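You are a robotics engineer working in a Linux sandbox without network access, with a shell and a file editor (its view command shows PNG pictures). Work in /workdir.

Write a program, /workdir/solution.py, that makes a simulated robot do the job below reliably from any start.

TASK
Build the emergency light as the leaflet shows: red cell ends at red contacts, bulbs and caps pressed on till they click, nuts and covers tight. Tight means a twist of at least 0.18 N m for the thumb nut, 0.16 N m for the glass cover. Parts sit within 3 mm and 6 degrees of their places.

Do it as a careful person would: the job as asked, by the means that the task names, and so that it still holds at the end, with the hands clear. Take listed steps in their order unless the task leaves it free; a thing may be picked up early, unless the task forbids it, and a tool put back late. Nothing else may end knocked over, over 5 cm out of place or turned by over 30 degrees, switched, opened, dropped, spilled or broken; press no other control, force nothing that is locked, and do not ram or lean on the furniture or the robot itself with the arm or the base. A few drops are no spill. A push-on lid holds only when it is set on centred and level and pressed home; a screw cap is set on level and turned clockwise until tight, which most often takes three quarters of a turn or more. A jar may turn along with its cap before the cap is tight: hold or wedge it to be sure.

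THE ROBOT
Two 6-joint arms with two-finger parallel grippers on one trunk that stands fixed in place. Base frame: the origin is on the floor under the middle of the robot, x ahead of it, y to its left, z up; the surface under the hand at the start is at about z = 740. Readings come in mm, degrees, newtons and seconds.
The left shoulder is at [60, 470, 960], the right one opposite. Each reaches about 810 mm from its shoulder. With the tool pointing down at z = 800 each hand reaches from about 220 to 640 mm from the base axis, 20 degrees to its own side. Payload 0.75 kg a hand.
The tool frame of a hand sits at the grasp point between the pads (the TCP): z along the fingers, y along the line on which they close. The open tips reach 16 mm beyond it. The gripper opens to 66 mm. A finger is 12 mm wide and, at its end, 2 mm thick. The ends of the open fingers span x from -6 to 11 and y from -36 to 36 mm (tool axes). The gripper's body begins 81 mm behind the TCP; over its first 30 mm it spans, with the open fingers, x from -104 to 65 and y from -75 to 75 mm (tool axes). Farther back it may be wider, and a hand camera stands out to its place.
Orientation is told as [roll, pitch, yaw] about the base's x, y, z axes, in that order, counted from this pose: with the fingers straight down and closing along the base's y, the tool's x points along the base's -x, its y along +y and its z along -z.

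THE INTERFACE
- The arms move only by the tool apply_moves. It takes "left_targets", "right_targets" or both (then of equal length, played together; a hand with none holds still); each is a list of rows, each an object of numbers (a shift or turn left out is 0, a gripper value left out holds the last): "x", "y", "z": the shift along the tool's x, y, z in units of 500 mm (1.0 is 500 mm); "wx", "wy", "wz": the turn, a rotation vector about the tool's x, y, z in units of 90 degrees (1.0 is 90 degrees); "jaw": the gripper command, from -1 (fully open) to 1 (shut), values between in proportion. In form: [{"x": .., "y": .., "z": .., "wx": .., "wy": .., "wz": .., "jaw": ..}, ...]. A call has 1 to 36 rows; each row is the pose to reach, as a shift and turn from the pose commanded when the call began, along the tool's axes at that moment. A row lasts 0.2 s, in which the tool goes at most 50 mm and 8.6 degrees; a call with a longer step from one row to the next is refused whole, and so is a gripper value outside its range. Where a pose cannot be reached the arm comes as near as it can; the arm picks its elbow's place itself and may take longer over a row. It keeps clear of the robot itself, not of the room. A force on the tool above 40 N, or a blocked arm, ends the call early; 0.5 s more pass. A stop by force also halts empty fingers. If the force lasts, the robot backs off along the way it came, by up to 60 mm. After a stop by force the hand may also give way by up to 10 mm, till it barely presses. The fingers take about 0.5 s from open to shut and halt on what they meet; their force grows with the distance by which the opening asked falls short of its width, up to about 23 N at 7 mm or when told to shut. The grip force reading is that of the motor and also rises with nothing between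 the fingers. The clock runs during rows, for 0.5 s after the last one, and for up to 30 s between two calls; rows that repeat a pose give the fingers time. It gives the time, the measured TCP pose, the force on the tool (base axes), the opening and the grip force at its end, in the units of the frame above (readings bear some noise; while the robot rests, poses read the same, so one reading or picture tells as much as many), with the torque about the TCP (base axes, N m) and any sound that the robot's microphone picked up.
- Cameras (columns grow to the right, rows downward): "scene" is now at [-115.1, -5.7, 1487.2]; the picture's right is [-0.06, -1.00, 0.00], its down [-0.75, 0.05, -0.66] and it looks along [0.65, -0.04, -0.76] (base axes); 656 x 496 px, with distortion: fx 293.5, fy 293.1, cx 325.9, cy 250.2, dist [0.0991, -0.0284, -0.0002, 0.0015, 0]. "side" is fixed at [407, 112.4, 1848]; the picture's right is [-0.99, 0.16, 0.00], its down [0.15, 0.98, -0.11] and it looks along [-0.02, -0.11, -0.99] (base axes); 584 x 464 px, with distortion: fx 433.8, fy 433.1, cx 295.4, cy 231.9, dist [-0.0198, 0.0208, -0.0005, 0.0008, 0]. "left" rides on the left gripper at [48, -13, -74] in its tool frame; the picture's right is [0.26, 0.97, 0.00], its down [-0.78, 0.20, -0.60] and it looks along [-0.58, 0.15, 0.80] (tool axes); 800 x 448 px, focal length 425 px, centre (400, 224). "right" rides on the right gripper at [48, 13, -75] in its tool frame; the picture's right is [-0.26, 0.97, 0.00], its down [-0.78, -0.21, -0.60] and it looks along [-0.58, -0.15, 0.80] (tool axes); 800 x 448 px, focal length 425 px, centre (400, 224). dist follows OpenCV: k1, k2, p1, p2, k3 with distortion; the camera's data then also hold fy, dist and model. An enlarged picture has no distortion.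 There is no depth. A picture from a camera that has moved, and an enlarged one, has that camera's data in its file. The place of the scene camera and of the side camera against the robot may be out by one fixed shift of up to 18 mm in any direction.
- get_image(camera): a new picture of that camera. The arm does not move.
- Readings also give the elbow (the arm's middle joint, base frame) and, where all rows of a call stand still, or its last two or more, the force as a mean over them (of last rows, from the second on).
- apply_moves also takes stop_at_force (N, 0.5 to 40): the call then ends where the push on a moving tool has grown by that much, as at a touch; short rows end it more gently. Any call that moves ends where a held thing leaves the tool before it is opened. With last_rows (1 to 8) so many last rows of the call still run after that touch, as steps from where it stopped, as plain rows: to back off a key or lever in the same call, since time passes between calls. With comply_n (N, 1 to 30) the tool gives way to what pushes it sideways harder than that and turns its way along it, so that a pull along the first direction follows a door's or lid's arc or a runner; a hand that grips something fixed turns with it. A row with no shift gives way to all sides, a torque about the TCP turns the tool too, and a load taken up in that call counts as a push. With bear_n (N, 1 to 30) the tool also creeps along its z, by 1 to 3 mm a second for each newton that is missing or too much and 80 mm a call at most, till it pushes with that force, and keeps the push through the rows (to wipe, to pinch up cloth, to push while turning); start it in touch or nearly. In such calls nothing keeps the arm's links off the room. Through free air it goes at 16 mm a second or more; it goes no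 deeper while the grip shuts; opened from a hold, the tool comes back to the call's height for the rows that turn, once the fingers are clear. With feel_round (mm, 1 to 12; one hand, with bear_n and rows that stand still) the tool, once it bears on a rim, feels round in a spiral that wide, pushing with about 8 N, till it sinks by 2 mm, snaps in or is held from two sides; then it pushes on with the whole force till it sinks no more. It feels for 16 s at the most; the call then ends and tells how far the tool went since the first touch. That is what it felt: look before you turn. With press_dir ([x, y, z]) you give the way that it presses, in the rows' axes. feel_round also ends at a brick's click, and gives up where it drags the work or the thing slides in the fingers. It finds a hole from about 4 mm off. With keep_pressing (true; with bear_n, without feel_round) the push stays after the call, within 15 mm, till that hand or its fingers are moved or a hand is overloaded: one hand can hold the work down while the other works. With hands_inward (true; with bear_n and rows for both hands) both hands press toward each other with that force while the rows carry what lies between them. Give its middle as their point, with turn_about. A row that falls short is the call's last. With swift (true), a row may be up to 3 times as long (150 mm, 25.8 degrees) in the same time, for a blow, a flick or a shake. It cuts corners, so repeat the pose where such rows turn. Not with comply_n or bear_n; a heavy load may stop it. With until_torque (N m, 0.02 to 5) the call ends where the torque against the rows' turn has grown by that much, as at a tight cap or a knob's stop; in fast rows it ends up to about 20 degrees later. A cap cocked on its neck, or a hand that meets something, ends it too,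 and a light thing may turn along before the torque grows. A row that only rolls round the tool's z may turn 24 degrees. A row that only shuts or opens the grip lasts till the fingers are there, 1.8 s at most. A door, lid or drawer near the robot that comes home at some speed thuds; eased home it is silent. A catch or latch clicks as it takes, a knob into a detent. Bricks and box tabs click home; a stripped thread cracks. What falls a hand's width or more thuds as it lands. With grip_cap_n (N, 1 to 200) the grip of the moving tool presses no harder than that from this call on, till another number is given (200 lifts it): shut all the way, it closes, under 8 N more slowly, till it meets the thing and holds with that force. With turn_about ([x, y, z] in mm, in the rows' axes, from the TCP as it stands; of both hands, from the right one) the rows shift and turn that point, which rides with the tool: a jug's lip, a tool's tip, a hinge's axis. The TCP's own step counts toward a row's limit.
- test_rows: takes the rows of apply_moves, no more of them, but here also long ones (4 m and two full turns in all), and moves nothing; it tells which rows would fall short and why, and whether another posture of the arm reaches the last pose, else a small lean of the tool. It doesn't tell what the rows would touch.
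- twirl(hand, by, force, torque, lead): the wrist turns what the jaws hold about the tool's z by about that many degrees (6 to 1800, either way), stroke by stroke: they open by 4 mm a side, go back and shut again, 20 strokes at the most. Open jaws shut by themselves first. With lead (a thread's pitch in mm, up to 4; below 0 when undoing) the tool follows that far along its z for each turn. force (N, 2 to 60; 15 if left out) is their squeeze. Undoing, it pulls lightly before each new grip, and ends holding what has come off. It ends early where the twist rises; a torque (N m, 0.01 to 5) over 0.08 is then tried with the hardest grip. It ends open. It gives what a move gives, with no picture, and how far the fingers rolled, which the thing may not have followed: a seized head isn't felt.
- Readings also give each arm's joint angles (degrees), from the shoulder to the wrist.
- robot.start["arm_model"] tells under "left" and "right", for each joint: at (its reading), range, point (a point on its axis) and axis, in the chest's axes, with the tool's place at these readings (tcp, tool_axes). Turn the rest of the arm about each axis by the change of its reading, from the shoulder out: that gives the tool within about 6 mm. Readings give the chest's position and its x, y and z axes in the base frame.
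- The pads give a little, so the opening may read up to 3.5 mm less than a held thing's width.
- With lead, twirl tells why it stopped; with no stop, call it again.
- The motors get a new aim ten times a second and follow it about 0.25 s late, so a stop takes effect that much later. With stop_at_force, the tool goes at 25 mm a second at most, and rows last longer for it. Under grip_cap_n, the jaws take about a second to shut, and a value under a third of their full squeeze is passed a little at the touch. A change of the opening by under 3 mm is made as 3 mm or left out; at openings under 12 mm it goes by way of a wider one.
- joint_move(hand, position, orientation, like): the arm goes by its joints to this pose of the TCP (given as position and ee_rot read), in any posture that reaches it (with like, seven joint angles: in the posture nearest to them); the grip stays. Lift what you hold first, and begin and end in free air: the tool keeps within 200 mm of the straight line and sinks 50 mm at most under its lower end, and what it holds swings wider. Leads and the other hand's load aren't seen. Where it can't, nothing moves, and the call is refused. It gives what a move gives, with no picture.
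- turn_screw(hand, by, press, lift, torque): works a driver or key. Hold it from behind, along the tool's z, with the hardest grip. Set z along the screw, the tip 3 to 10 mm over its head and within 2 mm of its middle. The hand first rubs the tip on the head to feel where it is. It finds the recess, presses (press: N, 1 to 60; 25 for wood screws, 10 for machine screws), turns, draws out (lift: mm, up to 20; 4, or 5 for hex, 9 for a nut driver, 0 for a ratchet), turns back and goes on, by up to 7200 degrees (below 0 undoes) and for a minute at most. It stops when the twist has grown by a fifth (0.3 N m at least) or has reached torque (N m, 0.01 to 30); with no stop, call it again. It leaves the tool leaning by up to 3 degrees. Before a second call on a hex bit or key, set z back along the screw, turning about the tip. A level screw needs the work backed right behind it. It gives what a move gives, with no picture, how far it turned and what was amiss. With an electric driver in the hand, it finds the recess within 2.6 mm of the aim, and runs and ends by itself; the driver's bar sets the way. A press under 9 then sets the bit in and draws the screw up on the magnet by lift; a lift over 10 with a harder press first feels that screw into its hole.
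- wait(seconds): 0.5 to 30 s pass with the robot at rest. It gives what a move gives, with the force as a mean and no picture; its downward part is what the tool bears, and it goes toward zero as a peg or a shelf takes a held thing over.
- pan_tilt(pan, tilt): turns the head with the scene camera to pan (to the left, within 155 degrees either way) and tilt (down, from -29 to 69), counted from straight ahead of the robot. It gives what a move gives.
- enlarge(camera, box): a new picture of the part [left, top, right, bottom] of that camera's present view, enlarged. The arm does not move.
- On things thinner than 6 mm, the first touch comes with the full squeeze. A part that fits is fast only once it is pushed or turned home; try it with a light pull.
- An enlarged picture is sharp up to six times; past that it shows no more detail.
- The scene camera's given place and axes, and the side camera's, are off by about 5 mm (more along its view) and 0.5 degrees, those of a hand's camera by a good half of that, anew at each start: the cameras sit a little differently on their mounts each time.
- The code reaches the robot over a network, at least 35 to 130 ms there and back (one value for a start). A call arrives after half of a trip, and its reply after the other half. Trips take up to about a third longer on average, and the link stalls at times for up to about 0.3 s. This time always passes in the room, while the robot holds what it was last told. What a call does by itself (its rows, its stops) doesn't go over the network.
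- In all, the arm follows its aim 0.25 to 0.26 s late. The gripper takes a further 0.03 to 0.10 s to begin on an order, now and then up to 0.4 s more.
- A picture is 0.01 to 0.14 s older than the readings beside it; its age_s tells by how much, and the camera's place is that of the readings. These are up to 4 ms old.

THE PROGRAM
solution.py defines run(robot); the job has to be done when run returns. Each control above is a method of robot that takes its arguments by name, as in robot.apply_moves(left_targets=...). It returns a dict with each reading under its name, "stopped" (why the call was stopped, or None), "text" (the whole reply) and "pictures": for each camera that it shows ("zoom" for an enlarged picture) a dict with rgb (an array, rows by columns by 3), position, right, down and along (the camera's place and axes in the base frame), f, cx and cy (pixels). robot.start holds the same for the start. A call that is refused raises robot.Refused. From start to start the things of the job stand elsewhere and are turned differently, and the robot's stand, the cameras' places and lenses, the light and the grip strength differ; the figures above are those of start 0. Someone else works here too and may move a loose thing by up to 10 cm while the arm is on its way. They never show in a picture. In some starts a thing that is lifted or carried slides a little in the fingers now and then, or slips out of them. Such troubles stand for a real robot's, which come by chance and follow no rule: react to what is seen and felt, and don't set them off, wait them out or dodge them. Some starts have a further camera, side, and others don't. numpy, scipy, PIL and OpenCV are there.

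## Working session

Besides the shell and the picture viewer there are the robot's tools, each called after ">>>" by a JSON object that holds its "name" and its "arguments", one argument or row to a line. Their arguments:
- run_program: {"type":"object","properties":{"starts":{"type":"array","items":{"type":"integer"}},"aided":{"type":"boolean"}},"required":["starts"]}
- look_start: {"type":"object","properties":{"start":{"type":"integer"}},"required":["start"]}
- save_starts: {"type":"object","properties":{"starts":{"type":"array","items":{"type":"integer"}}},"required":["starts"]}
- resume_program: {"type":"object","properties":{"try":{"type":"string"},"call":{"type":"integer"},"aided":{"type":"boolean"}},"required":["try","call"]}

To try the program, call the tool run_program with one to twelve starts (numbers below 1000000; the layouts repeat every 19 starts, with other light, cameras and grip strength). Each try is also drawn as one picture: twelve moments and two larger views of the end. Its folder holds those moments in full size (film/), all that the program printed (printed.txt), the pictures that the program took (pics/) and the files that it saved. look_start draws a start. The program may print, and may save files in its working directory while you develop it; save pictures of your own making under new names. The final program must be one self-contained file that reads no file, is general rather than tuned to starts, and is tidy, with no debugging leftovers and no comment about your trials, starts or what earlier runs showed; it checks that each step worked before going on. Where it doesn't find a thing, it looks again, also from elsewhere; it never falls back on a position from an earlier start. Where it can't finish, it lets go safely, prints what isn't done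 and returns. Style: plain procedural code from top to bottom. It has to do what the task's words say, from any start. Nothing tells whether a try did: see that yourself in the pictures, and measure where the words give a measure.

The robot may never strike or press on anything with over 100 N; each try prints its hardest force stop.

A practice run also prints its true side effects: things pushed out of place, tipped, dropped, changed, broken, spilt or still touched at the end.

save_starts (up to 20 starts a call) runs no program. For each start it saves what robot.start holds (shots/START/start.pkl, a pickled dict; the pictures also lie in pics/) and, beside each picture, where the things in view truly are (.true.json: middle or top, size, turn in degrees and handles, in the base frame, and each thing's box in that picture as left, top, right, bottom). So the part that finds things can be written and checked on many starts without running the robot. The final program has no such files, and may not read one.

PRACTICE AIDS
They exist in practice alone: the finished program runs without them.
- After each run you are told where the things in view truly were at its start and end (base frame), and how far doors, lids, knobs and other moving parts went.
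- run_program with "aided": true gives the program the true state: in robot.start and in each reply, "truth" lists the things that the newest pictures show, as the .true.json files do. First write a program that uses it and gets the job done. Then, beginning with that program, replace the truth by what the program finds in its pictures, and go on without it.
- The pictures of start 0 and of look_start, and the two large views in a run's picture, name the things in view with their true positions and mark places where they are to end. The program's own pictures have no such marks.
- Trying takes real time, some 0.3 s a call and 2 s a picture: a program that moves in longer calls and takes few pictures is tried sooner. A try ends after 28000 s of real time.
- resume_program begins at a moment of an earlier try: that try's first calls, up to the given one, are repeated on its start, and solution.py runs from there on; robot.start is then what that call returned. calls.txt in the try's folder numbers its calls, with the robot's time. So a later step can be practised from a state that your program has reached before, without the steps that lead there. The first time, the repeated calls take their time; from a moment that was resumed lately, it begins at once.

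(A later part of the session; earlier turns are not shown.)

```bash
cd /workdir; cat dev/p6*.py dev/p7*.py
```

```text
# ---------------------------------------------------------------- trimming the arms and cameras

TRIM_SPREAD = np.array([1, 1, 1, 3, 3, 3, 5, 5, 5, 3, 3, 3, 0.4, 0.4, 0.4])


def attitude(yaw, tilt=0.0, lean=0.0):
    """Fingers down, then leant about the tool's x, tilted about its y and turned about the vertical."""
    return turn(z=yaw) @ turn(y=tilt) @ turn(x=lean) @ FINGERS_DOWN


def look_pose(hand, point, R, distance):
    """The pose in which the hand's camera has the point just above the middle of its picture."""
    mount = camera_mount(hand)
    return frame(R, point - R @ (mount[:3, :3] @ (0, -0.12 * distance, distance) + mount[:3, 3]))


def varied_looks(hand, points, count):
    """Poses that look at the points with the joints as different as can be."""
    poses = [look_pose(hand, point, attitude(yaw, tilt, lean), distance) for point in points for yaw in range(-180, 180, 30)
             for tilt in (-20, 0, 25) for lean in (-25, 0, 25) for distance in (215, 290)]
    poses = [T for T in poses if T[2, 3] > 865 and T[0, 3] > 260 and reachable(hand, T) and hand_clearance(T, 66) > 20]
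    if not poses:
        return []
    angles = np.array([joints_for(hand, T) for T in poses]) / (20, 30, 40, 25, 25, 70)
    chosen = [np.linalg.norm(angles - angles.mean(0), axis=1).argmin()]
    while len(chosen) < count:
        chosen.append(np.linalg.norm(angles[:, None] - angles[chosen], axis=2).min(1).argmax())
    return [poses[i] for i in chosen[:1] + sorted(chosen[1:], key=lambda i: angles[i, 5])]


def sight(view, thing, doubt):
    """Fits a large thing freely to one view in which it may be off by so many pixels; gives pose, share of edges and weights."""
    solids, T = body(thing)
    tries = [shift_search(view, solids, nudged(T, (0, 0, 0, 0, 0, yaw)), (), doubt, doubt / 18) for yaw in (-4, 0, 4)]
    T, quality, firmness = fit([view], solids, max(tries, key=lambda t: t[0])[1], (), (30, 30, 30, 6, 6, 6), (16, 12, 8, 5, 3, 3))
    spread = np.linalg.inv(firmness + 1e-4 * np.eye(6)) + np.diag([0.6] * 3 + [0.2] * 3) ** 2
    return T, quality, np.linalg.cholesky(np.linalg.inv(spread)).T


def solve_trims(sightings, landmarks, guesses):
    """Sets the trims of both arms and the places of the landmarks so that all sightings agree; gives each one's misfit."""
    def unpack(values):
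        trims = dict(zip(HANDS, values[:30].reshape(2, 15) * TRIM_SPREAD))
        common = np.r_[values[30:32] * 12, 0, 0, 0, values[32]]
        return trims, [nudged(T, common + (4 * x, 4 * y, 0, 0, 0, yaw)) for T, (x, y, yaw) in zip(guesses, values[33:].reshape(-1, 3))]

    def misfit(values):
        trims, poses = unpack(values)
        return np.concatenate([weights @ gap_between(true_pose(hand, q, trims[hand]) @ camera_mount(hand, trims[hand]) @ seen, poses[number])
                               for hand, q, number, seen, weights in sightings] + [values])
    result = least_squares(misfit, np.zeros(33 + 3 * len(landmarks)), loss='soft_l1', f_scale=2.5, xtol=1e-4)
    trims, poses = unpack(result.x)
    for hand in HANDS:
        arms[hand]['trim'] = trims[hand]
    for thing, T in zip(landmarks, poses):
        thing['pose'] = T
    return np.linalg.norm(result.fun[:6 * len(sightings)].reshape(-1, 6), axis=1)


def calibrate():
    """Each hand looks at the housing and the plate from many sides; that tells where its fingers and camera truly are."""
    landmarks = things_of('housing') + things_of('front plate')
    guesses, sightings = [thing['pose'] for thing in landmarks], []
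    for hand in HANDS:
        points = [thing['pose'][:3, 3] + (0, 50 * SIDE[hand], 15) for thing in landmarks]
        for T in varied_looks(hand, points, 9):
            try:
                go(hand, T)
            except Trouble:
                continue
            view = hand_view(hand)
            known = sum(sighting[0] == hand for sighting in sightings)
            for number, thing in enumerate(landmarks):
                seen, quality, weights = sight(view, thing, 120 if known < 2 else 60)
                note('sight', hand, number, quality, gap_between(seen, thing['pose']))
                if quality > 0.6:
                    sightings.append((hand, joints(hand), number, inverse(view['T']) @ seen, weights))
            if sightings:
                misfits = solve_trims(sightings, landmarks, guesses)
        park(hand)
    if min(sum(sighting[0] == hand for sighting in sightings) for hand in HANDS) < 5:
        raise Trouble('the hands have not seen the housing and the plate well enough')
    note('misfits', misfits, [arms[hand]['trim'] for hand in HANDS])
    solve_trims([sighting for sighting, misfit in zip(sightings, misfits) if misfit < 8], landmarks, guesses)


def table_plan(views):
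    return plan_view(views, (170, -560), (860, 700))


def trim_all():
    """Finds the housing and the plate, and trims the arms and the scene camera by them."""
    for hand in HANDS:
        park(hand)
    plan = table_plan(scene_views())
    world['things'] = recognise(plan, ['housing', 'front plate'], [])
    if len(world['things']) < 2:
        raise Trouble('the housing or the front plate is not in sight')
    world['stand'] = dict(things_of('front plate')[0])
    map_room(plan)
    seen = [thing['pose'][:3, 3] for thing in world['things']]
    for thing in world['things']:
        thing['pose'] = levelled(thing['pose'], TABLE_Z + STAND_Z * (thing['kind'] == 'front plate'))
    calibrate()
    world['scene_shift'] = np.mean([thing['pose'][:3, 3] - place for thing, place in zip(world['things'], seen)], 0)
    world['stand'] = dict(things_of('front plate')[0])
    things_of('housing')[0]['seat'] = np.eye(4)


def get_bearings():
    """Trims the robot; if that fails, it turns its head and looks again."""
    for pan in (12, -12):
        try:
            return trim_all()
        except Trouble as trouble:
            print(f'Trying again: {trouble}.')
            ask('pan_tilt', pan=pan, tilt=48)
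            world['scene'] = ask('get_image', camera='scene')['pictures']['scene']
    trim_all()


# ---------------------------------------------------------------- keeping track of the things

def levelled(T, z=None):
    return level(T[0, 3], T[1, 3], T[2, 3] if z is None else z, heading(T))


def forget(thing):
    world['things'] = [other for other in world['things'] if other is not thing]


def support():
    """The housing, or the plate once it covers the housing."""
    return [thing for thing in things_of('housing') + things_of('front plate') if 'seat' in thing][-1]


def move_work(pose):
    """Notes a new pose of the support, and of all that goes with it."""
    T = pose @ inverse(support()['seat'])
    for thing in built():
        thing['pose'] = T @ thing['seat']


def find_work(view, pivot, yaws, doubt):
    """Searches a view for the support, turned about a point and shifted by up to so many pixels; gives its pose and the share of edges."""
    base, start, tries, fits = support(), support()['pose'], [], []
    for yaw in yaws:
        move_work(frame(turn(z=yaw), pivot) @ frame(p=-pivot) @ start)
        tries.append(shift_search(view, *body(base), neighbours(base, built()), doubt, doubt / 18, 140))
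    for _, pose in sorted(tries, key=lambda found: -found[0])[:3]:
        move_work(pose)
        fits.append(refit([view], base, built(), (6, 6, 2, 0.6, 0.6, 3), (10, 7, 5, 3)))
    move_work(start)
    return max(fits, key=lambda found: found[1])


def gone(plan, thing):
    """Whether a plan view shows bare table where a thing was."""
    column, row = project(plan, thing['pose'][:3, 3]).astype(int)
    return 0 <= row < plan['seen'].shape[0] and 0 <= column < plan['seen'].shape[1] and bare_table(plan)[row, column]


def survey():
    """Looks the table over with the scene camera, and notes anew where the things are."""
    for hand in HANDS:
        park(hand)
    plan, base = table_plan(scene_views()), support()
    _, quality = refit([plan], base, built(), (3, 3, 3, 0.3, 0.3, 1), (4, 3))
    note('survey work', quality)
    if quality < 0.6:
        pose, better = max((find_work(plan, base['pose'][:3, 3], range(-60, 61, 5), doubt) for doubt in (45, 110)), key=lambda found: found[1])
        note('refound', better, gap_between(pose, base['pose']))
        if better > max(quality + 0.1, 0.5):
            move_work(levelled(pose, TABLE_Z + base['seat'][2, 3]))
    earlier = [thing for thing in world['things'] if 'seat' not in thing and 'astray' not in thing]
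    known = [thing for thing in world['things'] if 'seat' in thing or 'astray' in thing]
    world['things'] = known + recognise(plan, KINDS, known)
    for thing in earlier:
        if not gone(plan, thing) and len(things_of(thing['kind'])) < KINDS[thing['kind']]['count']:
            if not any(overlap(thing, other) for other in world['things'] if 'seat' not in other):
                world['things'].append(thing)
    map_room(plan)
    note('survey', [(thing['kind'][:3] + thing['kind'][-3:], thing['pose'][:2, 3].round(), thing.get('score', 0)) for thing in world['things'] if 'seat' not in thing])


def search(name):
    """Looks for a thing with the hands' cameras: first where the scene camera sees no bare table, then all over it."""
    room = world['room']
    unexplained = cv2.blur((~room['bare'] & ~room['tall']).astype(np.float32), (160, 160))
    points = [np.array((x, y, TABLE_Z)) for x in (280, 460, 640) for y in (-380, -190, 0, 190, 380, 570)]
    for point in sorted(points, key=lambda point: -unexplained[pixels_at(room['plan'], point)]):
        hand = min(HANDS, key=lambda hand: np.linalg.norm(point - SHOULDER[hand]))
        make_way(hand)
        for T in varied_looks(hand, [point], 2):
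            go(hand, T, 66)
            world['things'] += recognise(plan_view([hand_view(hand)], point[:2] - 190, point[:2] + 190), KINDS, world['things'])
            note('search', point, len(world['things']))
            if loose(name):
                return
    raise Trouble(f'no {name} is in sight')


# ---------------------------------------------------------------- choosing grips and ways

ORDER = ('cell', 'surge module', 'mains terminal', 'charger module', 'front plate', 'thumb nut',
         'green cap', 'red cap', 'bulb', 'reflector', 'glass cover')
PAD = np.array([2.5, 0.0, 11.0])
GRIP_HEIGHT = {'cell': 9, 'charger module': 16, 'surge module': 14, 'mains terminal': 12, 'thumb nut': 11,
               'green cap': 9, 'red cap': 9, 'bulb': 18, 'reflector': 24, 'glass cover': 24, 'front plate': 11, 'housing': 35}
PITCH = {'thumb nut': 1.0, 'glass cover': 2.0}
CLICKING = ('green cap', 'red cap', 'bulb')
LIFT = 42.0


def seats(name):
    """The places of a kind of thing, in the housing's frame."""
    if name == 'cell':
        return [level(x, 0, FLOOR_Z - 1.2, 90 if i % 2 == 0 else -90) for i, x in enumerate(CELL_X)]
    if name in POCKETS:
        return [level(*POCKETS[name][:2], FLOOR_Z)]
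    if name in ('green cap', 'red cap'):
        return [level(0, PEG_Y if name == 'green cap' else -PEG_Y, WALL_Z + BLOCK_Z)]
    if name == 'front plate':
        return [level(0, 0, WALL_Z)]
    return [level((STUD_X if name == 'thumb nut' else LAMP_X) * side, 0, WALL_Z + PLATE_Z) for side in (-1, 1)]


def free_seats(name):
    filled = [thing['seat'][:3, 3] for thing in built() if thing['kind'] == name]
    return [seat for seat in seats(name) if all(np.linalg.norm(seat[:3, 3] - place) > 5 for place in filled)]


def seat_pose(seat, height=0.0):
    return shifted(things_of('housing')[0]['pose'] @ seat, height * UP)


def grips(name, upright=False):
    """The ways to hold a kind of thing, the most upright first: each with its cost, its width and the tool's pose on the thing."""
    kind = KINDS[name]
    widths = {'front plate': (24, 99), 'housing': (99, 4)}.get(name, [2 * half for half in kind['half']])
    places = [(x, y) for x in (0, -35, 35, -70, 70) for y in (-58, 58)] if name == 'housing' else [(0, 0)]
    for tilt in [0] if upright else sorted(range(-48, 49, 8), key=abs):
        for x, y in places:
            for yaw in (0, 180, 90, 270) if kind['fold'] else (0,):
                width, R, pad = widths[yaw % 180 == 0], attitude(yaw, tilt), PAD * (not upright, 1, 1)
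                if width < 60:
                    yield dict(cost=(tilt / 20) ** 2 + abs(tilt) / 40 + abs(x) / 100, width=width,
                               pose=frame(R, (x, y, GRIP_HEIGHT[name] + 0.04 * abs(tilt)) - R @ pad))


def turned(T, yaws):
    return [T @ level(0, 0, 0, yaw) for yaw in yaws]


def alike(name, T):
    """The poses in which a thing looks as it does in this one."""
    return turned(T, range(0, 360, KINDS[name]['fold'] or 15))


def hover_over(T, name):
    """Where the hand looks at a thing before it takes it: with the fingertips clear of its top."""
    back = KINDS[name]['height'] - GRIP_HEIGHT[name] + 28
    return shifted(T, (UP - T[:3, 2]) / (1 - T[2, 2]) * back)


def strain(hand, T, heavy=False):
    """A cost for the posture, which is endless out of reach.

    A stretched arm or a straight wrist moves badly, the more so under load. A pose in which a step has failed is shunned too.
    """
    if not reachable(hand, T):
        return np.inf
    q = joints_for(hand, T)
    straight = max((70 if heavy else 52) - q[2], 0) / 9
    stretch = max(q[1] - 60, 0) / 6 + straight + max(straight - 0.5, 0) ** 2
    near_trunk = max(150 - carry(T, (-110, 0, -120))[0], 0) / 30
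    tried = sum(np.linalg.norm(T[:2, 3] - other[:2, 3]) < 25 and np.sum(T[:3, :3] * other[:3, :3]) > 2.9 for other in world['failed'])
    return stretch + abs(q[3]) / 60 + max(q[4] - 105, 28 - q[4], 0) / 12 + (q[5] / 150) ** 2 + near_trunk + tried


def best_stance(hand, thing, options):
    """The cheapest of options = [(cost, tool pose, gap)] that the hand can reach, with room for it there and above."""
    best = (np.inf, None, None)
    for cost, T, gap in sorted(((cost + strain(hand, T, reach_of(thing) > 100), T, gap) for cost, T, gap in options), key=lambda option: option[0]):
        if cost >= best[0]:
            break
        above = [shifted(T, LIFT * UP), hover_over(T, thing['kind'])]
        cost += max(strain(hand, pose) for pose in above) / 10
        if cost < best[0]:
            room = min(hand_clearance(pose, gap, [thing]) for pose in [T, shifted(T, 0.4 * LIFT * UP)] + above)
            if room > 0.8 and cost + max(8 - room, 0) / 4 < best[0]:
                best = (cost + max(8 - room, 0) / 4, T, gap)
    return best


def pick_stance(hand, thing, grip):
    """The fingers may close on an oblong thing askew; they then turn it straight."""
    if not KINDS[thing['kind']]['fold']:
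        return best_stance(hand, thing, [(0, T @ grip['pose'], min(grip['width'] + 14, 66)) for T in alike(thing['kind'], thing['pose'])])
    most = {'cell': 50, 'charger module': 40, 'front plate': 0, 'housing': 0}.get(thing['kind'], 20)
    skews, options = range(-most, most + 1, 10), []
    for skew, T in zip(skews, turned(thing['pose'], skews)):
        gaps = (gap for gap in np.arange(grip['width'] + 12, 67, 4)
                if not skew or distance_to(*body(thing), carry(T @ grip['pose'], finger_skin(gap))) > 4.5)
        options += [(abs(skew) / 8 + (skew / 30) ** 2, T @ grip['pose'], gap) for gap in islice(gaps, 1)]
    return best_stance(hand, thing, options)


def place_stance(hand, thing, grip, goals):
    return best_stance(hand, thing, [(0, T @ grip['pose'], min(grip['width'] + 7, 66)) for T in goals])


def cheapest(plans):
    return min(plans, key=lambda plan: plan['cost'], default=dict(cost=np.inf))


def plan_carry(hand, thing, goals, upright=False):
    """The best way for one hand to take a thing and put it in one of the goal poses; its cost is endless if there is none."""
    best = dict(cost=np.inf)
    for grip in grips(thing['kind'], upright):
        if best['cost'] <= grip['cost']:
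            continue
        place_cost, place, _ = place_stance(hand, thing, grip, goals)
        if grip['cost'] + place_cost < best['cost']:
            pick_cost, pick, gap = pick_stance(hand, thing, grip)
            if grip['cost'] + place_cost + pick_cost < best['cost']:
                best = dict(cost=grip['cost'] + place_cost + pick_cost, hand=hand, thing=thing, width=grip['width'], grip=grip['pose'],
                            pick=pick, gap=gap, goal=place @ inverse(grip['pose']))
    return best


def least_cost(name, stance, upright=False):
    """The lowest cost of a stance over all grips."""
    best = np.inf
    for grip in grips(name, upright):
        if grip['cost'] < best:
            best = min(best, grip['cost'] + stance(grip)[0])
    return best


def seat_costs(name, goals):
    """How well each hand reaches the best of the goal poses."""
    thing = loose(name)[0]
    return {hand: least_cost(name, lambda grip: place_stance(hand, thing, grip, goals), name in PITCH) for hand in HANDS}


def free_spots(thing, giver, taker):
    """Places on the bare table with room round them, those that both hands reach most easily first."""
    room = world['room']
    free = room['bare'] & ~covered(room['plan'], [other for other in world['things'] if other is not thing])
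    spots = np.array([(x, y, TABLE_Z) for x in range(240, 600, 10) for y in range(-500, 600, 10)])
    spare = cv2.distanceTransform(free.astype(np.uint8), cv2.DIST_L2, 3)[pixels_at(room['plan'], spots)] - reach_of(thing)
    far = [np.linalg.norm((spots - SHOULDER[hand])[:, :2], axis=1) for hand in (giver, taker)]
    cost = (np.maximum(far[0] - 520, 0) / 60) ** 2 + (np.maximum(far[1] - 510, 0) / (25 if thing['kind'] in PITCH else 50)) ** 2
    cost += np.maximum(30 - spare, 0) / 15 + np.maximum(300 - spots[:, 0], 0) / 40 + np.linalg.norm(spots - thing['pose'][:3, 3], axis=1) / 2000
    chosen = []
    for spot in spots[spare > 4][np.argsort(cost[spare > 4])]:
        if len(chosen) < 10 and all(np.linalg.norm(spot - other) > 35 for other in chosen):
            chosen.append(spot)
    return chosen


def plan_relay(name, goals):
    """The best way to set a thing down at a spot from which a hand can take it to one of the goals."""
    places = seat_costs(name, goals)
    picks = [(least_cost(name, lambda grip: pick_stance(hand, thing, grip)), hand, thing) for hand in HANDS for thing in loose(name)]
    pairs = sorted(((cost + places[taker], giver, taker, thing) for cost, giver, thing in picks for taker in HANDS), key=lambda pair: pair[0])
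    best = dict(cost=np.inf)
    for least, giver, taker, thing in pairs:
        for spot in free_spots(thing, giver, taker):
            if best['cost'] <= least + 2.5:
                break
            for pose in turned(frame(p=spot), range(0, KINDS[name]['fold'] or 1, 30)):
                onward = plan_carry(taker, dict(thing, pose=pose), goals, name in PITCH)['cost']
                if onward < best['cost']:
                    plan = plan_carry(giver, thing, alike(name, pose))
                    best = cheapest([best, dict(plan, cost=plan['cost'] + onward)])
    return dict(best, cost=best['cost'] + 3, relay=True)


def overreach(hand, points):
    """By how many steps of 30 mm the points lie beyond the easy reach of the upright hand."""
    return np.maximum(np.linalg.norm((points - SHOULDER[hand])[..., :2], axis=-1) - 548, 0) / 30


def awkwardness(name, shifts):
    """For each shift of the housing: how badly the hands would then reach the free seats, the next ones above all."""
    total = 0
    for rank, kind in enumerate(ORDER[ORDER.index(name):]):
        weight = (2 if rank == 0 else 1) * (0.25 if ORDER.index(name) <= ORDER.index('thumb nut') < ORDER.index(kind) else 1)
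        fetch = [min([(overreach(hand, thing['pose'][:3, 3]) / 2) ** 2 for thing in loose(kind)] + [2]) for hand in HANDS]
        for seat in free_seats(kind):
            over = np.array([overreach(hand, seat_pose(seat)[:3, 3] + shifts) for hand in HANDS])
            total += weight * (((over.T / 2) ** 2 + fetch).min(1) + (kind in PITCH or kind in CLICKING) * 1.5 * over.min(0) ** 2)
    return total


def overhang(thing):
    """How far a thing has to be drawn away from the robot before it can rise past the edge of its platform."""
    return max(PLATFORM_X + 8 - carry(thing['pose'], foot_of(thing))[:, 0].min(), 0)


def slides_freely(shift):
    """Whether the housing has room all along a shift, and leaves room to lift the plate."""
    rim = np.array([(x, y) for x in np.linspace(-115, 115, 24) for y in (-60, 60)] + [(x, y) for x in (-115, 115) for y in np.linspace(-60, 60, 13)]
                   + [(x, y) for x in (-142, -128, 128, 142) for y in (-12, 0, 12)])
    length = np.linalg.norm(shift)
    ways = [(shift * share, min(0.2 * length * share - 5, 7)) for share in np.linspace(1, 0, int(length / 12) + 2)[1:-1]]
    ends = [(shift, 7)] + [(shift - (overhang(plate), 0, 0), 5) for plate in loose('front plate')]
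    return all(clearance(carry(seat_pose(np.eye(4)), [(x, y, z) for x, y in rim + margin * np.sign(rim) for z in (8, 14)]) + way, built()) > 4
               for way, margin in ends + ways)


def plan_shift(name, worth):
    """The best way to slide the housing towards the hands, if it gains that much."""
    base = support()
    shifts = np.array([(x, y, 0) for x in range(-160, 41, 10) for y in range(-240, 241, 10) if np.hypot(x, y) > 35])
    costs = awkwardness(name, shifts) + np.linalg.norm(shifts, axis=1) / 100
    for i in np.argsort(costs)[:np.sum(costs < awkwardness(name, np.zeros((1, 3))) - worth)]:
        if slides_freely(shifts[i]):
            pulling = [hand for hand in HANDS if (SHOULDER[hand] - base['pose'][:3, 3]) @ shifts[i] > 0]
            plan = cheapest(plan_carry(hand, base, [shifted(base['pose'], shifts[i])]) for hand in pulling)
            if plan['cost'] < 14:
                return plan
    return dict(cost=np.inf)


def fingertip(R):
    """The point of the fingertips that bears on a top when the tool is turned like this."""
    return np.array([2.6 - np.clip(42 * R[2, 0], -5.9, 5.9), 0, 16])


def top_of(kind):
    return min(kind['solids'][:, 4].max(), kind['height'] + 1)


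def plan_touch(thing, gap):
    """The hand and the pose in which its fingertips stand on a thing's top, as upright as can be."""
    kind = KINDS[thing['kind']]
    top, yaws = thing['pose'][:3, 3] + top_of(kind) * UP, range(0, 360, 90 if kind['fold'] else 15)
    attitudes = [(tilt, attitude(heading(thing['pose']) + yaw, tilt)) for tilt in range(-40, 41, 8) for yaw in yaws]
    options = [(abs(tilt) * (0.1 if kind['fold'] else 0.4), frame(R, top - R @ fingertip(R)), gap) for tilt, R in attitudes]
    stances = [(*best_stance(hand, thing, options), hand) for hand in HANDS]
    _, T, _, hand = min(stances, key=lambda stance: stance[0] + np.linalg.norm(tool(stance[3])[:3, 3] - top) / 800)
    if T is None:
        raise Trouble(f"no hand reaches the top of the {thing['kind']}")
    return hand, T
```

```bash
cd /workdir; cat dev/p8*.py
```

```text
# ---------------------------------------------------------------- taking and placing

# Heights of a thing's foot over its seat: where it is clear of all, where it meets its guides, and where it comes to rest.
HEIGHTS = {'cell': (48, 15.6, 0), 'surge module': (48, 4, 0), 'mains terminal': (48, 4, 0), 'charger module': (48, 4, 0),
           'front plate': (35, 16, 0), 'thumb nut': (35, 12, 6), 'green cap': (30, 6, 1), 'red cap': (30, 6, 1),
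           'bulb': (40, 7, 1.5), 'reflector': (42, 10, 0), 'glass cover': (50, 10, 5)}
TIGHT = {'thumb nut': 0.18, 'glass cover': 0.16}
# How far a thing may seem to lie beside or above its seat, and how much of its edges has to show there.
LEEWAY = {'cell': (4, 4, 0.8), 'front plate': (15, 5.5, 0.6), 'reflector': (2.5, 2, 0.65)}
# Ways in which a thing may have moved in the fingers: millimetres across the camera's view, and degrees of swing.
SLIPS = [(across, 0) for across in (0, -3.5, 3.5, -7, 7)] + [(across, swing) for swing in (9, -9, 18, -18, 27, -27) for across in (0, -4, 4)]


def locate(view, thing, doubt):
    """Fits a thing that stands within so many millimetres of its noted place; gives its pose and the share of edges found."""
    kind, others = KINDS[thing['kind']], neighbours(thing, world['things'])
    sightline = thing['pose'][:3, 3] + 0.7 * kind['height'] * UP - view['T'][:3, 3]
    reach = doubt * view['f'] / np.linalg.norm(sightline)
    yaws = (0,) if not kind['fold'] else (-7, 0, 7, 180) if thing['kind'] == 'cell' else (-4, 0, 4)
    tries = [shift_search(view, kind['solids'], T @ kind['model'], others, reach, reach / 16) for T in turned(thing['pose'], yaws)]
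    guess, fits = max(tries, key=lambda found: found[0])[1], []
    for depth in (0, -5, 5, -10, 10):
        start = shifted(guess, depth * sightline / np.linalg.norm(sightline))
        T, quality, _ = fit([dict(view, plain=0.6)], kind['solids'], start, others, (8, 8, 4, 0.5, 0.5, 8), (12, 8, 5, 3))
        fits.append((T @ inverse(kind['model']), quality))
    return max(fits, key=lambda found: found[1] - 0.018 * abs(found[0][2, 3] - thing['pose'][2, 3]))


def held_pose(hand):
    return tool(hand) @ arms[hand]['grip']


def holding(hand):
    """The opening of the fingers tells whether the thing is still between them."""
    return -5 < opening(hand) - arms[hand]['plan']['width'] < 3


def check_hold(hand):
    if not holding(hand):
        raise Trouble(f"the {hand} hand has no proper hold of the {arms[hand]['held']['kind']}")


def grain(view):
    """The directions of the edges in a view, whichever of their sides is the brighter."""
    smooth = cv2.GaussianBlur(view['tint'], (0, 0), 1.2)
    dx, dy = (cv2.Sobel(smooth, cv2.CV_32F, *order, scale=0.125) for order in ((1, 0), (0, 1)))
    return np.stack([(dx * dx - dy * dy).sum(2), (2 * dx * dy).sum(2)], -1) / ((dx * dx + dy * dy).sum(2, keepdims=True) + 0.001)


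def imprint(view, thing):
    """The grain of a held thing alone, without a border of 12 pixels."""
    solids, T = body(thing)
    own, fingers = np.zeros((2,) + view['rgb'].shape[:2], np.uint8)
    cv2.fillConvexPoly(own, cv2.convexHull(project(view, carry(T, outline(solids, (0, 0, 0), 5)[0])).astype(np.int32)), 1)
    for hull in view['blind']:
        cv2.fillConvexPoly(fingers, hull.astype(np.int32), 1)
    return (grain(view) * (cv2.dilate(own, np.ones((7, 7))) > cv2.dilate(fingers, np.ones((9, 9))))[..., None])[12:-12, 12:-12]


def resemblance(view, earlier):
    """How well a view repeats an earlier imprint, and how many pixels from where it was."""
    if earlier is None:
        return 0.0, 0
    match = cv2.matchTemplate(grain(view), earlier, cv2.TM_CCORR) / max(np.sum(earlier ** 2), 50)
    return match.max(), np.abs(np.array(np.unravel_index(match.argmax(), match.shape)) - 12).max()


def check_grip(hand, view):
    """Fits the held thing to a view of the hand's camera, and notes how it sits in the fingers; it may have slid or swung in them.

    Gives the share of its edges that were found.
    """
    check_hold(hand)
    arm, thing, fits = arms[hand], arms[hand]['held'], []
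    thing['pose'], model = held_pose(hand), KINDS[thing['kind']]['model']
    likeness, offset = resemblance(view, arm['imprint'])
    if likeness > 0.7 and offset < 2:
        return likeness
    near = dict(view, T=camera_mount(hand), plain=0.6)
    others = [(solids, inverse(tool(hand)) @ T) for solids, T in neighbours(thing, world['things'])]
    spread, reaches = ((3, 2, 3, 3, 5, 3), (30, 20, 12, 8, 5, 3)) if reach_of(thing) > 100 else ((3, 1.5, 3, 1.5, 2.5, 1.5), (12, 8, 5, 3))
    narrow = likeness > 0.7 or thing['kind'].endswith('cap') and overlap(thing, support())
    for across, swing in SLIPS[:1] if narrow else SLIPS:
        for depth in (0,) if narrow else (0, -4, 4, 8):
            moved = frame(turn(y=swing), PAD + turn(y=-30) @ (across, 0, depth)) @ frame(p=-PAD)
            T, quality, _ = fit([near], body(thing)[0], moved @ arm['grip'] @ model, others, spread, reaches, spacing=3.0)
            change = gap_between(frame(p=-PAD) @ T @ inverse(arm['grip'] @ model) @ frame(p=PAD), np.eye(4))
            fits.append((quality - 0.02 * np.linalg.norm(change[:3]) - 0.004 * np.linalg.norm(change[3:]), quality, T @ inverse(model)))
        score, quality, grip = max(fits, key=lambda found: found[0])
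        if score > 0.78 - 0.003 * len(fits):
            break
    note('in hand', quality, gap_between(grip, arm['grip']), opening(hand), len(fits), likeness, offset)
    if quality > 0.55:
        arm['grip'] = grip
    thing['pose'] = held_pose(hand)
    arm['imprint'] = imprint(view, thing) if quality > 0.65 else None
    return quality


def check_work(hand, view):
    """Fits the housing, or the plate once it covers the housing, to a hand's view. It may have turned under the hand."""
    base = support()
    prior = levelled(base['pose'], TABLE_Z + base['seat'][2, 3])
    pose, quality = refit([view], base, world['things'], (6, 6, 2, 0.6, 0.6, 3), (16, 10, 6, 3), prior=prior)
    if quality < 0.6:
        pose, quality = max((pose, quality), find_work(view, tool(hand)[:3, 3], range(-20, 21, 4), 50), key=lambda found: found[1])
    note('work', quality, gap_between(pose, base['pose']))
    if quality < 0.45:
        raise Trouble('the housing is not where it was')
    move_work(pose)


def look_at_work(hand):
    """One picture tells both where the housing is and how the thing sits in the fingers."""
    view = hand_view(hand)
    check_grip(hand, view)
    if arms[hand]['held']['kind'] != 'front plate':
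        check_work(hand, view)


def rise(hand, height=LIFT):
    slide(hand, within_reach(hand, shifted(tool(hand), height * UP)))


def take(plan, T):
    """Lowers the open fingers round a thing and closes them on it."""
    hand, thing, name = plan['hand'], plan['thing'], plan['thing']['kind']
    above = shifted(T, (KINDS[name]['height'] - GRIP_HEIGHT[name] + 12) * UP)
    slide(hand, above, plan['gap'])
    settle(hand, above, 2.0, 2)
    slide(hand, T)
    settle(hand, T, 1.8, 2)
    miss = gap_between(tool(hand), T)
    if np.linalg.norm(miss[:3]) > 5:
        raise Trouble(f'the fingers do not get round the {name}')
    set_jaws(hand, 0)
    note('closed', opening(hand), plan['width'], miss, world['reading'][hand + '_gripper_force'])
    grip = frame(p=(inverse(tool(hand)) @ T)[:3, 3] * (1, 0, 1)) @ inverse(plan['grip'])
    arms[hand].update(held=thing, grip=grip, plan=plan, imprint=None, origin=levelled(tool(hand) @ grip, thing['pose'][2, 3]))
    check_hold(hand)


def hover(hand, T, name, gap):
    """Brings a hand over the pose that it is to take up, and gives its view."""
    make_way(hand)
    go(hand, hover_over(T, name), gap)
    return hand_view(hand)


def grasp(plan):
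    """Looks at a thing from close by and closes the fingers on it. Gives False if it lies so differently that a new plan is due."""
    thing, name, noted = plan['thing'], plan['thing']['kind'], plan['thing']['pose']
    view = hover(plan['hand'], plan['pick'], name, min(plan['gap'] + 20, 66))
    if 'seat' in thing:
        check_work(plan['hand'], view)
    else:
        pose, quality = locate(view, thing, 18)
        note('hover', name, quality, gap_between(pose, noted))
        if quality < 0.5:
            forget(thing)
            world['misses'].append(thing)
            raise Trouble(f'the {name} is not where it was')
        thing['pose'] = levelled(pose)
    change = gap_between(thing['pose'], noted)
    if np.linalg.norm(change[:2]) > 9 or abs(change[5]) > 15:
        return False
    take(plan, thing['pose'] @ inverse(noted) @ plan['pick'])
    return True


def lift_off(hand):
    """Lifts the held thing; one that lies under the edge of the robot's platform is drawn out first."""
    arm = arms[hand]
    outward = np.array([overhang(arm['held']), 0, 0])
    if outward.any():
        rise(hand, 10)
        slide(hand, shifted(tool(hand), outward))
        arm['origin'] = shifted(arm['origin'], outward)
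    rise(hand)
    askew = check_grip(hand, hand_view(hand)) < 0.4 or np.linalg.norm(turn_of(arm['grip'][:3, :3] @ arm['plan']['grip'][:3, :3])) > 12
    if askew and 'relay' not in arm['plan']:
        raise Trouble(f"the {arm['held']['kind']} has turned in the fingers")


def release(hand):
    """Opens the fingers a little and lifts them off the thing."""
    arm = arms[hand]
    thing, arm['held'] = arm['held'], None
    thing['pose'] = tool(hand) @ arm['grip']
    relax(hand)
    set_jaws(hand, min(arm['plan']['width'] + 7, 66))
    rise(hand, KINDS[thing['kind']]['height'] - GRIP_HEIGHT[thing['kind']] + 30)


def carry_to(hand, pose, **options):
    slide(hand, pose @ inverse(arms[hand]['grip']), **options)


def set_down(hand, pose):
    """Sets the held thing down on the table, or where it came from."""
    thing = arms[hand]['held']
    go(hand, within_reach(hand, shifted(pose, 35 * UP) @ inverse(arms[hand]['grip'])))
    check_grip(hand, hand_view(hand))
    carry_to(hand, shifted(pose, 7 * UP))
    carry_to(hand, shifted(pose, -1.5 * UP), stride=5, free=False)
    note('down', gap_between(held_pose(hand), pose))
    release(hand)
    thing['pose'] = levelled(thing['pose'], pose[2, 3])


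def set_in(hand, seat):
    """Lowers the held thing into its seat. If it stops on an edge, it is lifted and aimed anew, and in the end it feels its way."""
    name = arms[hand]['held']['kind']
    clear, entry, rest = HEIGHTS[name]
    go(hand, seat_pose(seat, clear) @ inverse(arms[hand]['grip']))
    look_at_work(hand)
    settle(hand, seat_pose(seat, clear - 5) @ inverse(arms[hand]['grip']), 4.0, 1)
    for attempt in range(6):
        carry_to(hand, seat_pose(seat, entry + 5))
        look_at_work(hand)
        settle(hand, seat_pose(seat, entry + 3) @ inverse(arms[hand]['grip']), 1.7 if attempt == 0 else 1.0, 2)
        before = gap_between(held_pose(hand), seat_pose(seat))
        carry_to(hand, seat_pose(seat, rest - 2.5), stride=5, free=False)
        note('in', attempt, before, gap_between(held_pose(hand), seat_pose(seat)), np.array(world['reading'][hand + '_wrist_force']))
        if attempt > 1 and not seated(hand, seat, rest):
            play(hand, [arms[hand]['aim']] * 3, bear_n=6, feel_round=4, press_dir=(-tool(hand)[2, :3]).tolist())
            note('felt', gap_between(held_pose(hand), seat_pose(seat)))
        if seated(hand, seat, rest):
            return
    raise Trouble(f'the {name} does not go into its place')


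def seated(hand, seat, rest):
    miss = gap_between(held_pose(hand), seat_pose(seat, rest))
    return miss[2] < 2.2 and np.linalg.norm(miss[:2]) < 5


def twist(hand):
    """The clockwise torque that the wrist keeps up, from three readings."""
    readings = [world['reading']] + [ask('wait', seconds=0.5) for _ in range(2)]
    return np.mean([reading[hand + '_torque'][2] for reading in readings])


def roll_left(hand):
    return 160 + SIDE[hand] * arms[hand]['aim'][5]


def grip_anew(hand, thing, back):
    """Opens the fingers, rolls them back and closes them again on the axis of a nut or cover."""
    set_jaws(hand, min(arms[hand]['plan']['width'] + 12, 66))
    roll(hand, -back, 23)
    check_work(hand, hand_view(hand))
    pose = seat_pose(thing['seat'], thing['thread'])
    settle(hand, level(*pose[:3, 3], heading(held_pose(hand))) @ inverse(arms[hand]['grip']), 2.0, 2)
    set_jaws(hand, 0)
    check_hold(hand)


def tighten(hand, wanted):
    """Turns on by small steps till the wrist keeps up that torque; gives the most that it was.

    The fingers may slip over a facet of the grip before they find their best hold on the next one.
    """
    twists = [0.0]
    while twists[-1] < wanted and len(twists) < 13 and roll_left(hand) > 0 and opening(hand) > arms[hand]['plan']['width'] - 2.5:
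        roll(hand, 5 if twists[-1] < 0.15 else 3, 5)
        twists.append(twist(hand))
    note('twists', np.array(twists) * 100, opening(hand))
    return max(twists)


def spin(hand, thing):
    """One stroke down the thread, slow near its end. It ends where the twist grows: at the thread's end, or at a jam, which is undone."""
    before, pitch = joints(hand)[5], PITCH[thing['kind']]
    by, step = (roll_left(hand), 18) if thing['thread'] > pitch + 0.5 else (min(roll_left(hand), 210), 6)
    stiff = roll(hand, by, step, pitch * by / 360, until_torque=0.1)['stopped'] or world['reading'][hand + '_torque'][2] > 0.13
    thing['thread'] = max(thing['thread'] - pitch * abs(joints(hand)[5] - before) / 360, 0)
    note('stroke', joints(hand)[5], thing['thread'], gap_between(held_pose(hand), seat_pose(thing['seat']))[:5], world['reading'][hand + '_torque'][2], bool(stiff))
    check_hold(hand)
    thing['snug'] = bool(stiff) and thing['thread'] < 1.8
    if stiff:
        relax(hand)
    if stiff and not thing['snug']:
        back = min(320 - roll_left(hand), 180)
        roll(hand, -back, 18)
        thing['thread'] += pitch * back / 360


def screw_on(hand, thing):
    """Turns the held nut or cover down its thread stroke by stroke, till the wrist's torque shows that it is tight."""
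    name = thing['kind']
    relax(hand)
    for stroke in range(int(1.2 * HEIGHTS[name][2] / PITCH[name]) + 10):
        if thing['snug']:
            grip_anew(hand, thing, max(130 - roll_left(hand), 10))
            most = tighten(hand, TIGHT[name] + 0.1)
            thing.update(fast=most > TIGHT[name] + 0.06, snug=most > 0.13)
            if thing['fast']:
                return
        else:
            if stroke:
                grip_anew(hand, thing, 320 - roll_left(hand))
            spin(hand, thing)
    if not thing['snug']:
        del thing['seat']
    raise Trouble(f'the {name} does not get tight')


def unseat(thing, pose, why):
    """Notes that a thing has missed its seat, so that it is taken up again."""
    del thing['seat']
    thing.update(pose=levelled(pose), astray=True, relayed=False)
    raise Trouble(f"the {thing['kind']} {why}")


def touch(thing, gap):
    """Sets the fingertips on the top of a thing in its seat; gives the hand and by how much the top stands too high."""
    hand, T = plan_touch(thing, gap)
    on_thing = inverse(thing['pose']) @ T
    check_work(hand, hover(hand, T, thing['kind'], 50))
    T = thing['pose'] @ on_thing
    slide(hand, shifted(T, 14 * UP), gap)
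    slide(hand, shifted(T, 7 * UP), gap)
    settle(hand, shifted(T, 6 * UP), 1.3, 3)
    slide(hand, shifted(T, -2.5 * UP), stride=4, free=False)
    note('touch', hand, np.degrees(np.arccos(-T[2, 2])), gap_between(tool(hand), T), np.array(world['reading'][hand + '_wrist_force']))
    return hand, tool(hand)[2, 3] - T[2, 3]


def clicked(thing):
    return world['clicks'] > thing['clicks']


def press_home(thing):
    """Presses a cap or a bulb down with the fingertips, harder each time, till it clicks."""
    hand, _ = touch(thing, 12 if thing['kind'] == 'bulb' else 0)
    q, T = joints(hand), tool(hand)
    for force in (7, 12, 17, 22, 27):
        if not clicked(thing) and np.linalg.norm(gap_between(tool(hand), T)[:2]) < 4:
            bear_down(hand, q, fingertip(T[:3, :3]), force)
            note('press', force, gap_between(tool(hand), T)[:3], np.array(world['reading'][hand + '_wrist_force']), clicked(thing))
    relax(hand)
    rise(hand, 30)


def check_seat(hand, thing, view):
    """Looks whether a thing sits in its place; if it doesn't, gives the pose in which it seems to lie."""
    if thing is not support():
        check_work(hand, view)
    pose, quality = locate(view, thing, 6)
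    miss, (beside, above, share) = gap_between(pose, thing['pose']), LEEWAY[thing['kind']]
    note('seen', thing['kind'], quality, miss)
    thing['sure'] = quality > share and np.linalg.norm(miss[:2]) < beside and miss[2] < above and np.linalg.norm(miss[3:]) < 4
    return pose


def shift_work(plan):
    """Slides the housing over the table."""
    hand = plan['hand']
    if grasp(plan):
        tow(hand, shifted(tool(hand), (plan['goal'] - held_pose(hand))[:3, 3] * (1, 1, 0)))
        note('towed', gap_between(held_pose(hand), plan['goal']))
        release(hand)
        move_work(levelled(support()['pose'], TABLE_Z + support()['seat'][2, 3]))
        check_work(hand, hand_view(hand))
```

```bash
cd /workdir; cat dev/p9*.py dev/harness.py dev/full.py dev/e21.py
```

```text
# ---------------------------------------------------------------- the job

def install(plan):
    """Brings the held thing to its seat, screws it on if it has a thread, and lets go."""
    hand, thing, name = plan['hand'], plan['thing'], plan['thing']['kind']
    seat, clicks = inverse(seat_pose(np.eye(4))) @ plan['goal'], world['clicks']
    set_in(hand, seat)
    thing.update(seat=seat, thread=HEIGHTS[name][2], snug=False, fast=name not in TIGHT and name not in CLICKING, clicks=clicks, presses=0)
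    if name in TIGHT:
        screw_on(hand, thing)
    release(hand)
    thing['pose'] = seat_pose(seat)
    if name in LEEWAY:
        check_seat(hand, thing, hand_view(hand))


def secure(thing):
    """Makes a thing fast that has been set in, and makes sure of its seat."""
    name = thing['kind']
    if name in LEEWAY:
        hand, T = plan_touch(thing, 50)
        pose = check_seat(hand, thing, hover(hand, T, name, 50))
        if not thing['sure']:
            unseat(thing, pose, 'does not sit in its place')
    elif name in POCKETS:
        hand, height = touch(thing, 14)
        rise(hand, 30)
        if not -2 < height < 2.2:
            unseat(thing, shifted(thing['pose'], max(height, 0) * UP), 'does not stand in its pocket')
    elif name in CLICKING:
        if not clicked(thing):
            thing['presses'] += 1
            press_home(thing)
        thing['fast'] = clicked(thing)
        if not thing['fast'] and thing['presses'] > 2:
            unseat(thing, thing['pose'], 'has not clicked')
    elif not thing['fast']:
        plan = cheapest(plan_carry(hand, thing, alike(name, thing['pose']), True) for hand in HANDS)
        if plan['cost'] == np.inf:
            raise Trouble(f'no hand reaches the {name}')
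        if grasp(dict(plan, pick=shifted(plan['pick'], thing['thread'] * UP))):
            screw_on(plan['hand'], thing)
            release(plan['hand'])
            thing['pose'] = seat_pose(thing['seat'])
    thing['sure'] = thing['fast']


def choose(name):
    """The next move for a kind of thing: to a seat, to a spot on the way there, or a slide of the housing towards the hands."""
    astray = 'astray' in loose(name)[0]
    plan = plan_shift(name, 3.5) if world['slides'].count(name) < 2 and not astray else dict(cost=np.inf)
    if plan['cost'] < np.inf:
        world['slides'].append(name)
        return dict(plan, shift=True)
    goals = [T for seat in free_seats(name) for T in alike(name, seat_pose(seat))]
    plan = cheapest(plan_carry(hand, thing, goals, name in PITCH) for hand in HANDS for thing in loose(name))
    plan['cost'] += 8 * astray
    if plan['cost'] > 7 and not plan.get('thing', {}).get('relayed'):
        plan = cheapest([plan, plan_relay(name, goals)])
    if plan['cost'] == np.inf:
        raise Trouble(f'the hands find no way to bring a {name} to its place')
    return plan


def advance(name):
    if not loose(name):
        search(name)
    plan = choose(name)
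    hand = plan['hand']
    note('=====', name, hand, 'shift' if 'shift' in plan else 'relay' if 'relay' in plan else '', plan['cost'], np.degrees(np.arccos(-plan['grip'][2, 2])), plan['thing']['pose'][:2, 3], plan['goal'][:2, 3], joints_for(hand, plan['goal'] @ plan['grip']))
    if name == 'front plate' and not {'shift', 'relay', 'astray'} & {*plan, *plan['thing']}:
        check_work(hand, hover(hand, plan['goal'] @ plan['grip'], name, 50))
        plan['goal'] = seat_pose(seats(name)[0])
    if 'shift' in plan:
        shift_work(plan)
    elif grasp(plan):
        lift_off(hand)
        if 'relay' in plan:
            set_down(hand, plan['goal'])
            plan['thing']['relayed'] = True
            plan['thing'].pop('astray', None)
        else:
            install(plan)


def free_hands():
    """Puts back what a hand still holds and lifts the hands clear."""
    for hand in HANDS:
        arm, thing = arms[hand], arms[hand]['held']
        if thing and 'seat' not in thing and holding(hand):
            rise(hand)
            set_down(hand, arm['origin'])
        elif thing:
            release(hand)
            if 'seat' in thing:
                move_work(levelled(support()['pose'], TABLE_Z + support()['seat'][2, 3]))
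            else:
                forget(thing)
        elif tool(hand)[2, 3] < 880:
            rise(hand)


def unsure(name):
    return [thing for thing in things_of(name) if 'seat' in thing and not thing.get('sure')]


def complete(name):
    """Fills all seats of one kind; after a setback it frees the hands, looks the table over and tries again."""
    setbacks, trouble = 0, None
    for _ in range(40):
        try:
            if trouble:
                free_hands()
                survey()
                trouble = None
            if unsure(name):
                secure(unsure(name)[0])
            elif free_seats(name):
                advance(name)
            else:
                return
        except Trouble as error:
            setbacks, trouble = setbacks + 1, error
            world['failed'] += [tool(hand) for hand in HANDS]
            note('TROUBLE', trouble)
            if setbacks > 7:
                raise
            print(f'Trying again: {trouble}.')
    raise Trouble(f'the {name} keeps getting away')


def withdraw():
    """Lets go of everything and moves the hands clear."""
    for _ in range(4):
        try:
            free_hands()
            for hand in HANDS:
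                park(hand)
            return
        except Trouble as trouble:
            print(f'Withdrawing: {trouble}.')


def run(robot):
    wake(robot)
    try:
        get_bearings()
        for name in ORDER:
            if name in ('cell', 'thumb nut'):
                survey()
            complete(name)
        print('The emergency light is built.')
    except Trouble as trouble:
        missing = [name for name in ORDER if free_seats(name) or unsure(name)]
        print(f"Stopped: {trouble}. Not done: {', '.join(missing)}.")
    withdraw()

# ======== development harness
import json as _json, pickle as _pickle, time as _time
np.set_printoptions(precision=2, suppress=True, linewidth=200)
DEV = dict(n=0, tag='', t0=_time.time())
class Spy:
    def __init__(self, robot):
        self.robot, self.start, self.Refused = robot, robot.start, robot.Refused
    def __getattr__(self, name):
        def f(**kw):
            try:
                r = getattr(self.robot, name)(**kw)
            except self.Refused as e:
                open('log.jsonl', 'a').write(_json.dumps(dict(n=DEV['n'], name=name, refused=str(e)))+'\n'); raise
            DEV['n'] += 1
            if 'truth' in r: DEV['truth'] = r['truth']
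            kw2 = {k: (dict(n=len(v), last=v[-1]) if k.endswith('_targets') else v) for k, v in kw.items()}
            open('log.jsonl', 'a').write(_json.dumps(dict(n=DEV['n'], name=name, tag=DEV['tag'], kw=kw2, aim={h: arms[h].get('aim') for h in HANDS},
                r={k: v for k, v in r.items() if k not in ('pictures', 'truth')}), default=lambda o: np.asarray(o).tolist())+'\n')
            if name in ('get_image', 'enlarge'):
                p = r['pictures']['zoom' if name == 'enlarge' else kw['camera']]
                _pickle.dump(dict(p, rgb=cv2.imencode('.jpg', p['rgb'], [cv2.IMWRITE_JPEG_QUALITY, 97, cv2.IMWRITE_JPEG_SAMPLING_FACTOR, cv2.IMWRITE_JPEG_SAMPLING_FACTOR_444])[1], cam=kw['camera'], tag=DEV['tag'], truth=r.get('truth'), things=world.get('things'), arms={h: {k: v for k, v in arms[h].items()} for h in HANDS},
                    r={k: v for k, v in (r if 'left_position' in r else world['reading']).items() if k not in ('pictures', 'text', 'truth', 'arm_model')}), open(f"p{DEV['n']:04d}.pkl", 'wb'))
            return r
        return f
def _fmt(a):
    if isinstance(a, (float, np.floating)): return '%.2f' % a
    if isinstance(a, np.ndarray): return '[' + ' '.join('%.1f' % x for x in a.ravel()) + ']'
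    if isinstance(a, (list, tuple)): return '(' + ' '.join(_fmt(x) for x in a) + ')'
    return str(a)
def note(*a):
    open('notes.txt', 'a').write('%d t%.0f ' % (DEV['n'], world['reading']['time']) + ' '.join(_fmt(x) for x in a) + '\n')
def checkpoint(name):
    _pickle.dump((DEV['n'], {k: v for k, v in world.items() if k not in ('robot', 'reading')}, arms), open(f'state_{name}.pkl', 'wb')); note('CHECKPOINT', name)
def restore(robot, path):
    n, w, a = _pickle.load(open(path, 'rb')); DEV['n'] = n
    world.update(w); world.update(robot=Spy(robot), reading=robot.start)
    for h in HANDS: arms[h].update(a[h]); arms[h].setdefault('held', None)
    world.setdefault('clicks', 0); world.setdefault('slides', []); world.setdefault('misses', []); world.setdefault('failed', []); world.setdefault('scene', world.get('cam')); take_reading(robot.start)
def tell(hand, what=''):
    r = world['reading']; note(what, 'F', np.array(r[hand + '_wrist_force']), 'M', np.array(r[hand + '_torque']) * 100, 'gap', r[hand + '_finger_gap'], r['stopped'], '|', ' '.join(l for l in r['text'].split('\n') if not l.startswith(('left_', 'right_', 'left joints', 'right joints', 'time', 'chest', 'head')))[:260])
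def truth_of(hand, thing):
    hand_view(hand); T = [t for t in DEV.get('truth') or [] if thing['kind'] in t['name']]; H = [t for t in DEV.get('truth') or [] if 'housing' in t['name']]
    if T and H:
        t = min(T, key=lambda t: np.linalg.norm(np.array(t['centre']) - thing['pose'][:3, 3])); Hp = level(*H[0]['centre'][:2], 740, H[0]['yaw'])
        note('TRUTH', thing['kind'], carry(inverse(Hp), t['centre']), 'foot', t['foot_top_z'][0] - 740, t['foot_top_z'][1] - 740, 'yaw', t['yaw'] - H[0]['yaw'], 'tilt', t['tilt'])
def restore_at(robot, run, state, call):
    restore(robot, f'/workdir/runs/{run}/state_{state}.pkl'); DEV['n'] = call
    d = next(d for d in map(_json.loads, open(f'/workdir/runs/{run}/log.jsonl')) if d['n'] == call + 1)
    for h in HANDS: arms[h]['aim'] = np.array(d['aim'][h])
_run, _complete = run, complete
def complete(name):
    checkpoint(name.split()[0]); DEV['tag']=name; _complete(name)
def run(robot):
    _run(Spy(robot)); note('END', _time.time()-DEV['t0'], _time.process_time())
def run(robot):
    restore_at(robot, '029_start0', 'red', 647)
    for hand, shift in (('left', (10, -35, 0)), ('right', (0, -70, 0)), ('left', (0, 90, 0))):
        base = support(); shift_work(plan_carry(hand, base, [shifted(base['pose'], shift)]))
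```

```bash
cd /workdir; for s in 34 35 36 37 38 41 42 44 45 46 47 48; do echo "== $s"; grep -n 'TROUBLE\|END\|STOP\|felt' runs/036_start$s/notes.txt | cut -d: -f2- | cut -c1-140 | head -14; done
```

```text
== 34
230 t351 felt [-1.6 0.1 2.5 0.0 -0.0 0.8]
236 t373 felt [-1.9 -2.0 6.4 -1.5 -1.7 0.4]
280 t419 STOP [32.5 47.3 69.8 5.4 64.7 16.7] [32.2 47.6 70.0 5.7 63.9 16.4] [3.5 0.9 35.8]
293 t433 TROUBLE the charger module does not stand in its pocket
736 t1099 TROUBLE something has slipped out of the right hand
950 t1371 TROUBLE the glass cover is not where it was
1021 t1488 END 1203.17 94.63
== 35
867 t1317 END 1062.29 89.67
== 36
810 t1382 END 1151.19 131.45
== 37
258 t374 TROUBLE the thumb nut is not where it was
758 t1231 END 982.85 96.18
== 38
136 t266 TROUBLE the left hand has no proper hold of the cell
139 t270 TROUBLE something has slipped out of the left hand
152 t293 TROUBLE the left hand has no proper hold of the cell
239 t528 TROUBLE no cell is in sight
323 t761 TROUBLE no cell is in sight
407 t995 TROUBLE no cell is in sight
491 t1227 TROUBLE no cell is in sight
575 t1460 TROUBLE no cell is in sight
576 t1466 END 1008.62 173.10
== 41
180 t319 TROUBLE the surge module does not stand in its pocket
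445 t756 felt [0.8 -14.8 -5.2 1.1 -0.9 0.3]
457 t777 TROUBLE the right hand has no proper hold of the thumb nut
469 t797 TROUBLE the right hand has no proper hold of the thumb nut
482 t817 TROUBLE the right hand has no proper hold of the thumb nut
494 t835 TROUBLE the right hand has no proper hold of the thumb nut
507 t855 TROUBLE the right hand has no proper hold of the thumb nut
519 t874 TROUBLE the right hand has no proper hold of the thumb nut
532 t893 TROUBLE the right hand has no proper hold of the thumb nut
544 t912 TROUBLE the right hand has no proper hold of the thumb nut
548 t921 END 830.20 120.76
== 42
755 t1211 TROUBLE something has slipped out of the left hand
819 t1330 END 1055.76 95.41
== 44
369 t565 TROUBLE the thumb nut is not where it was
857 t1349 END 1115.60 111.62
== 45
506 t812 TROUBLE the green cap has not clicked
516 t827 TROUBLE the green cap is not where it was
606 t1066 TROUBLE no green cap is in sight
696 t1304 TROUBLE no green cap is in sight
786 t1543 TROUBLE no green cap is in sight
876 t1783 TROUBLE no green cap is in sight
966 t2022 TROUBLE no green cap is in sight
1056 t2260 TROUBLE no green cap is in sight
1058 t2266 END 1316.44 104.36
== 46
624 t1023 TROUBLE the reflector is not where it was
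798 t1303 END 1018.00 83.72
== 47
183 t340 TROUBLE the surge module is not where it was
830 t1380 END 1158.63 125.91
== 48
227 t379 TROUBLE the hands find no way to bring a charger module to its place
841 t1413 END 1237.50 182.38
```

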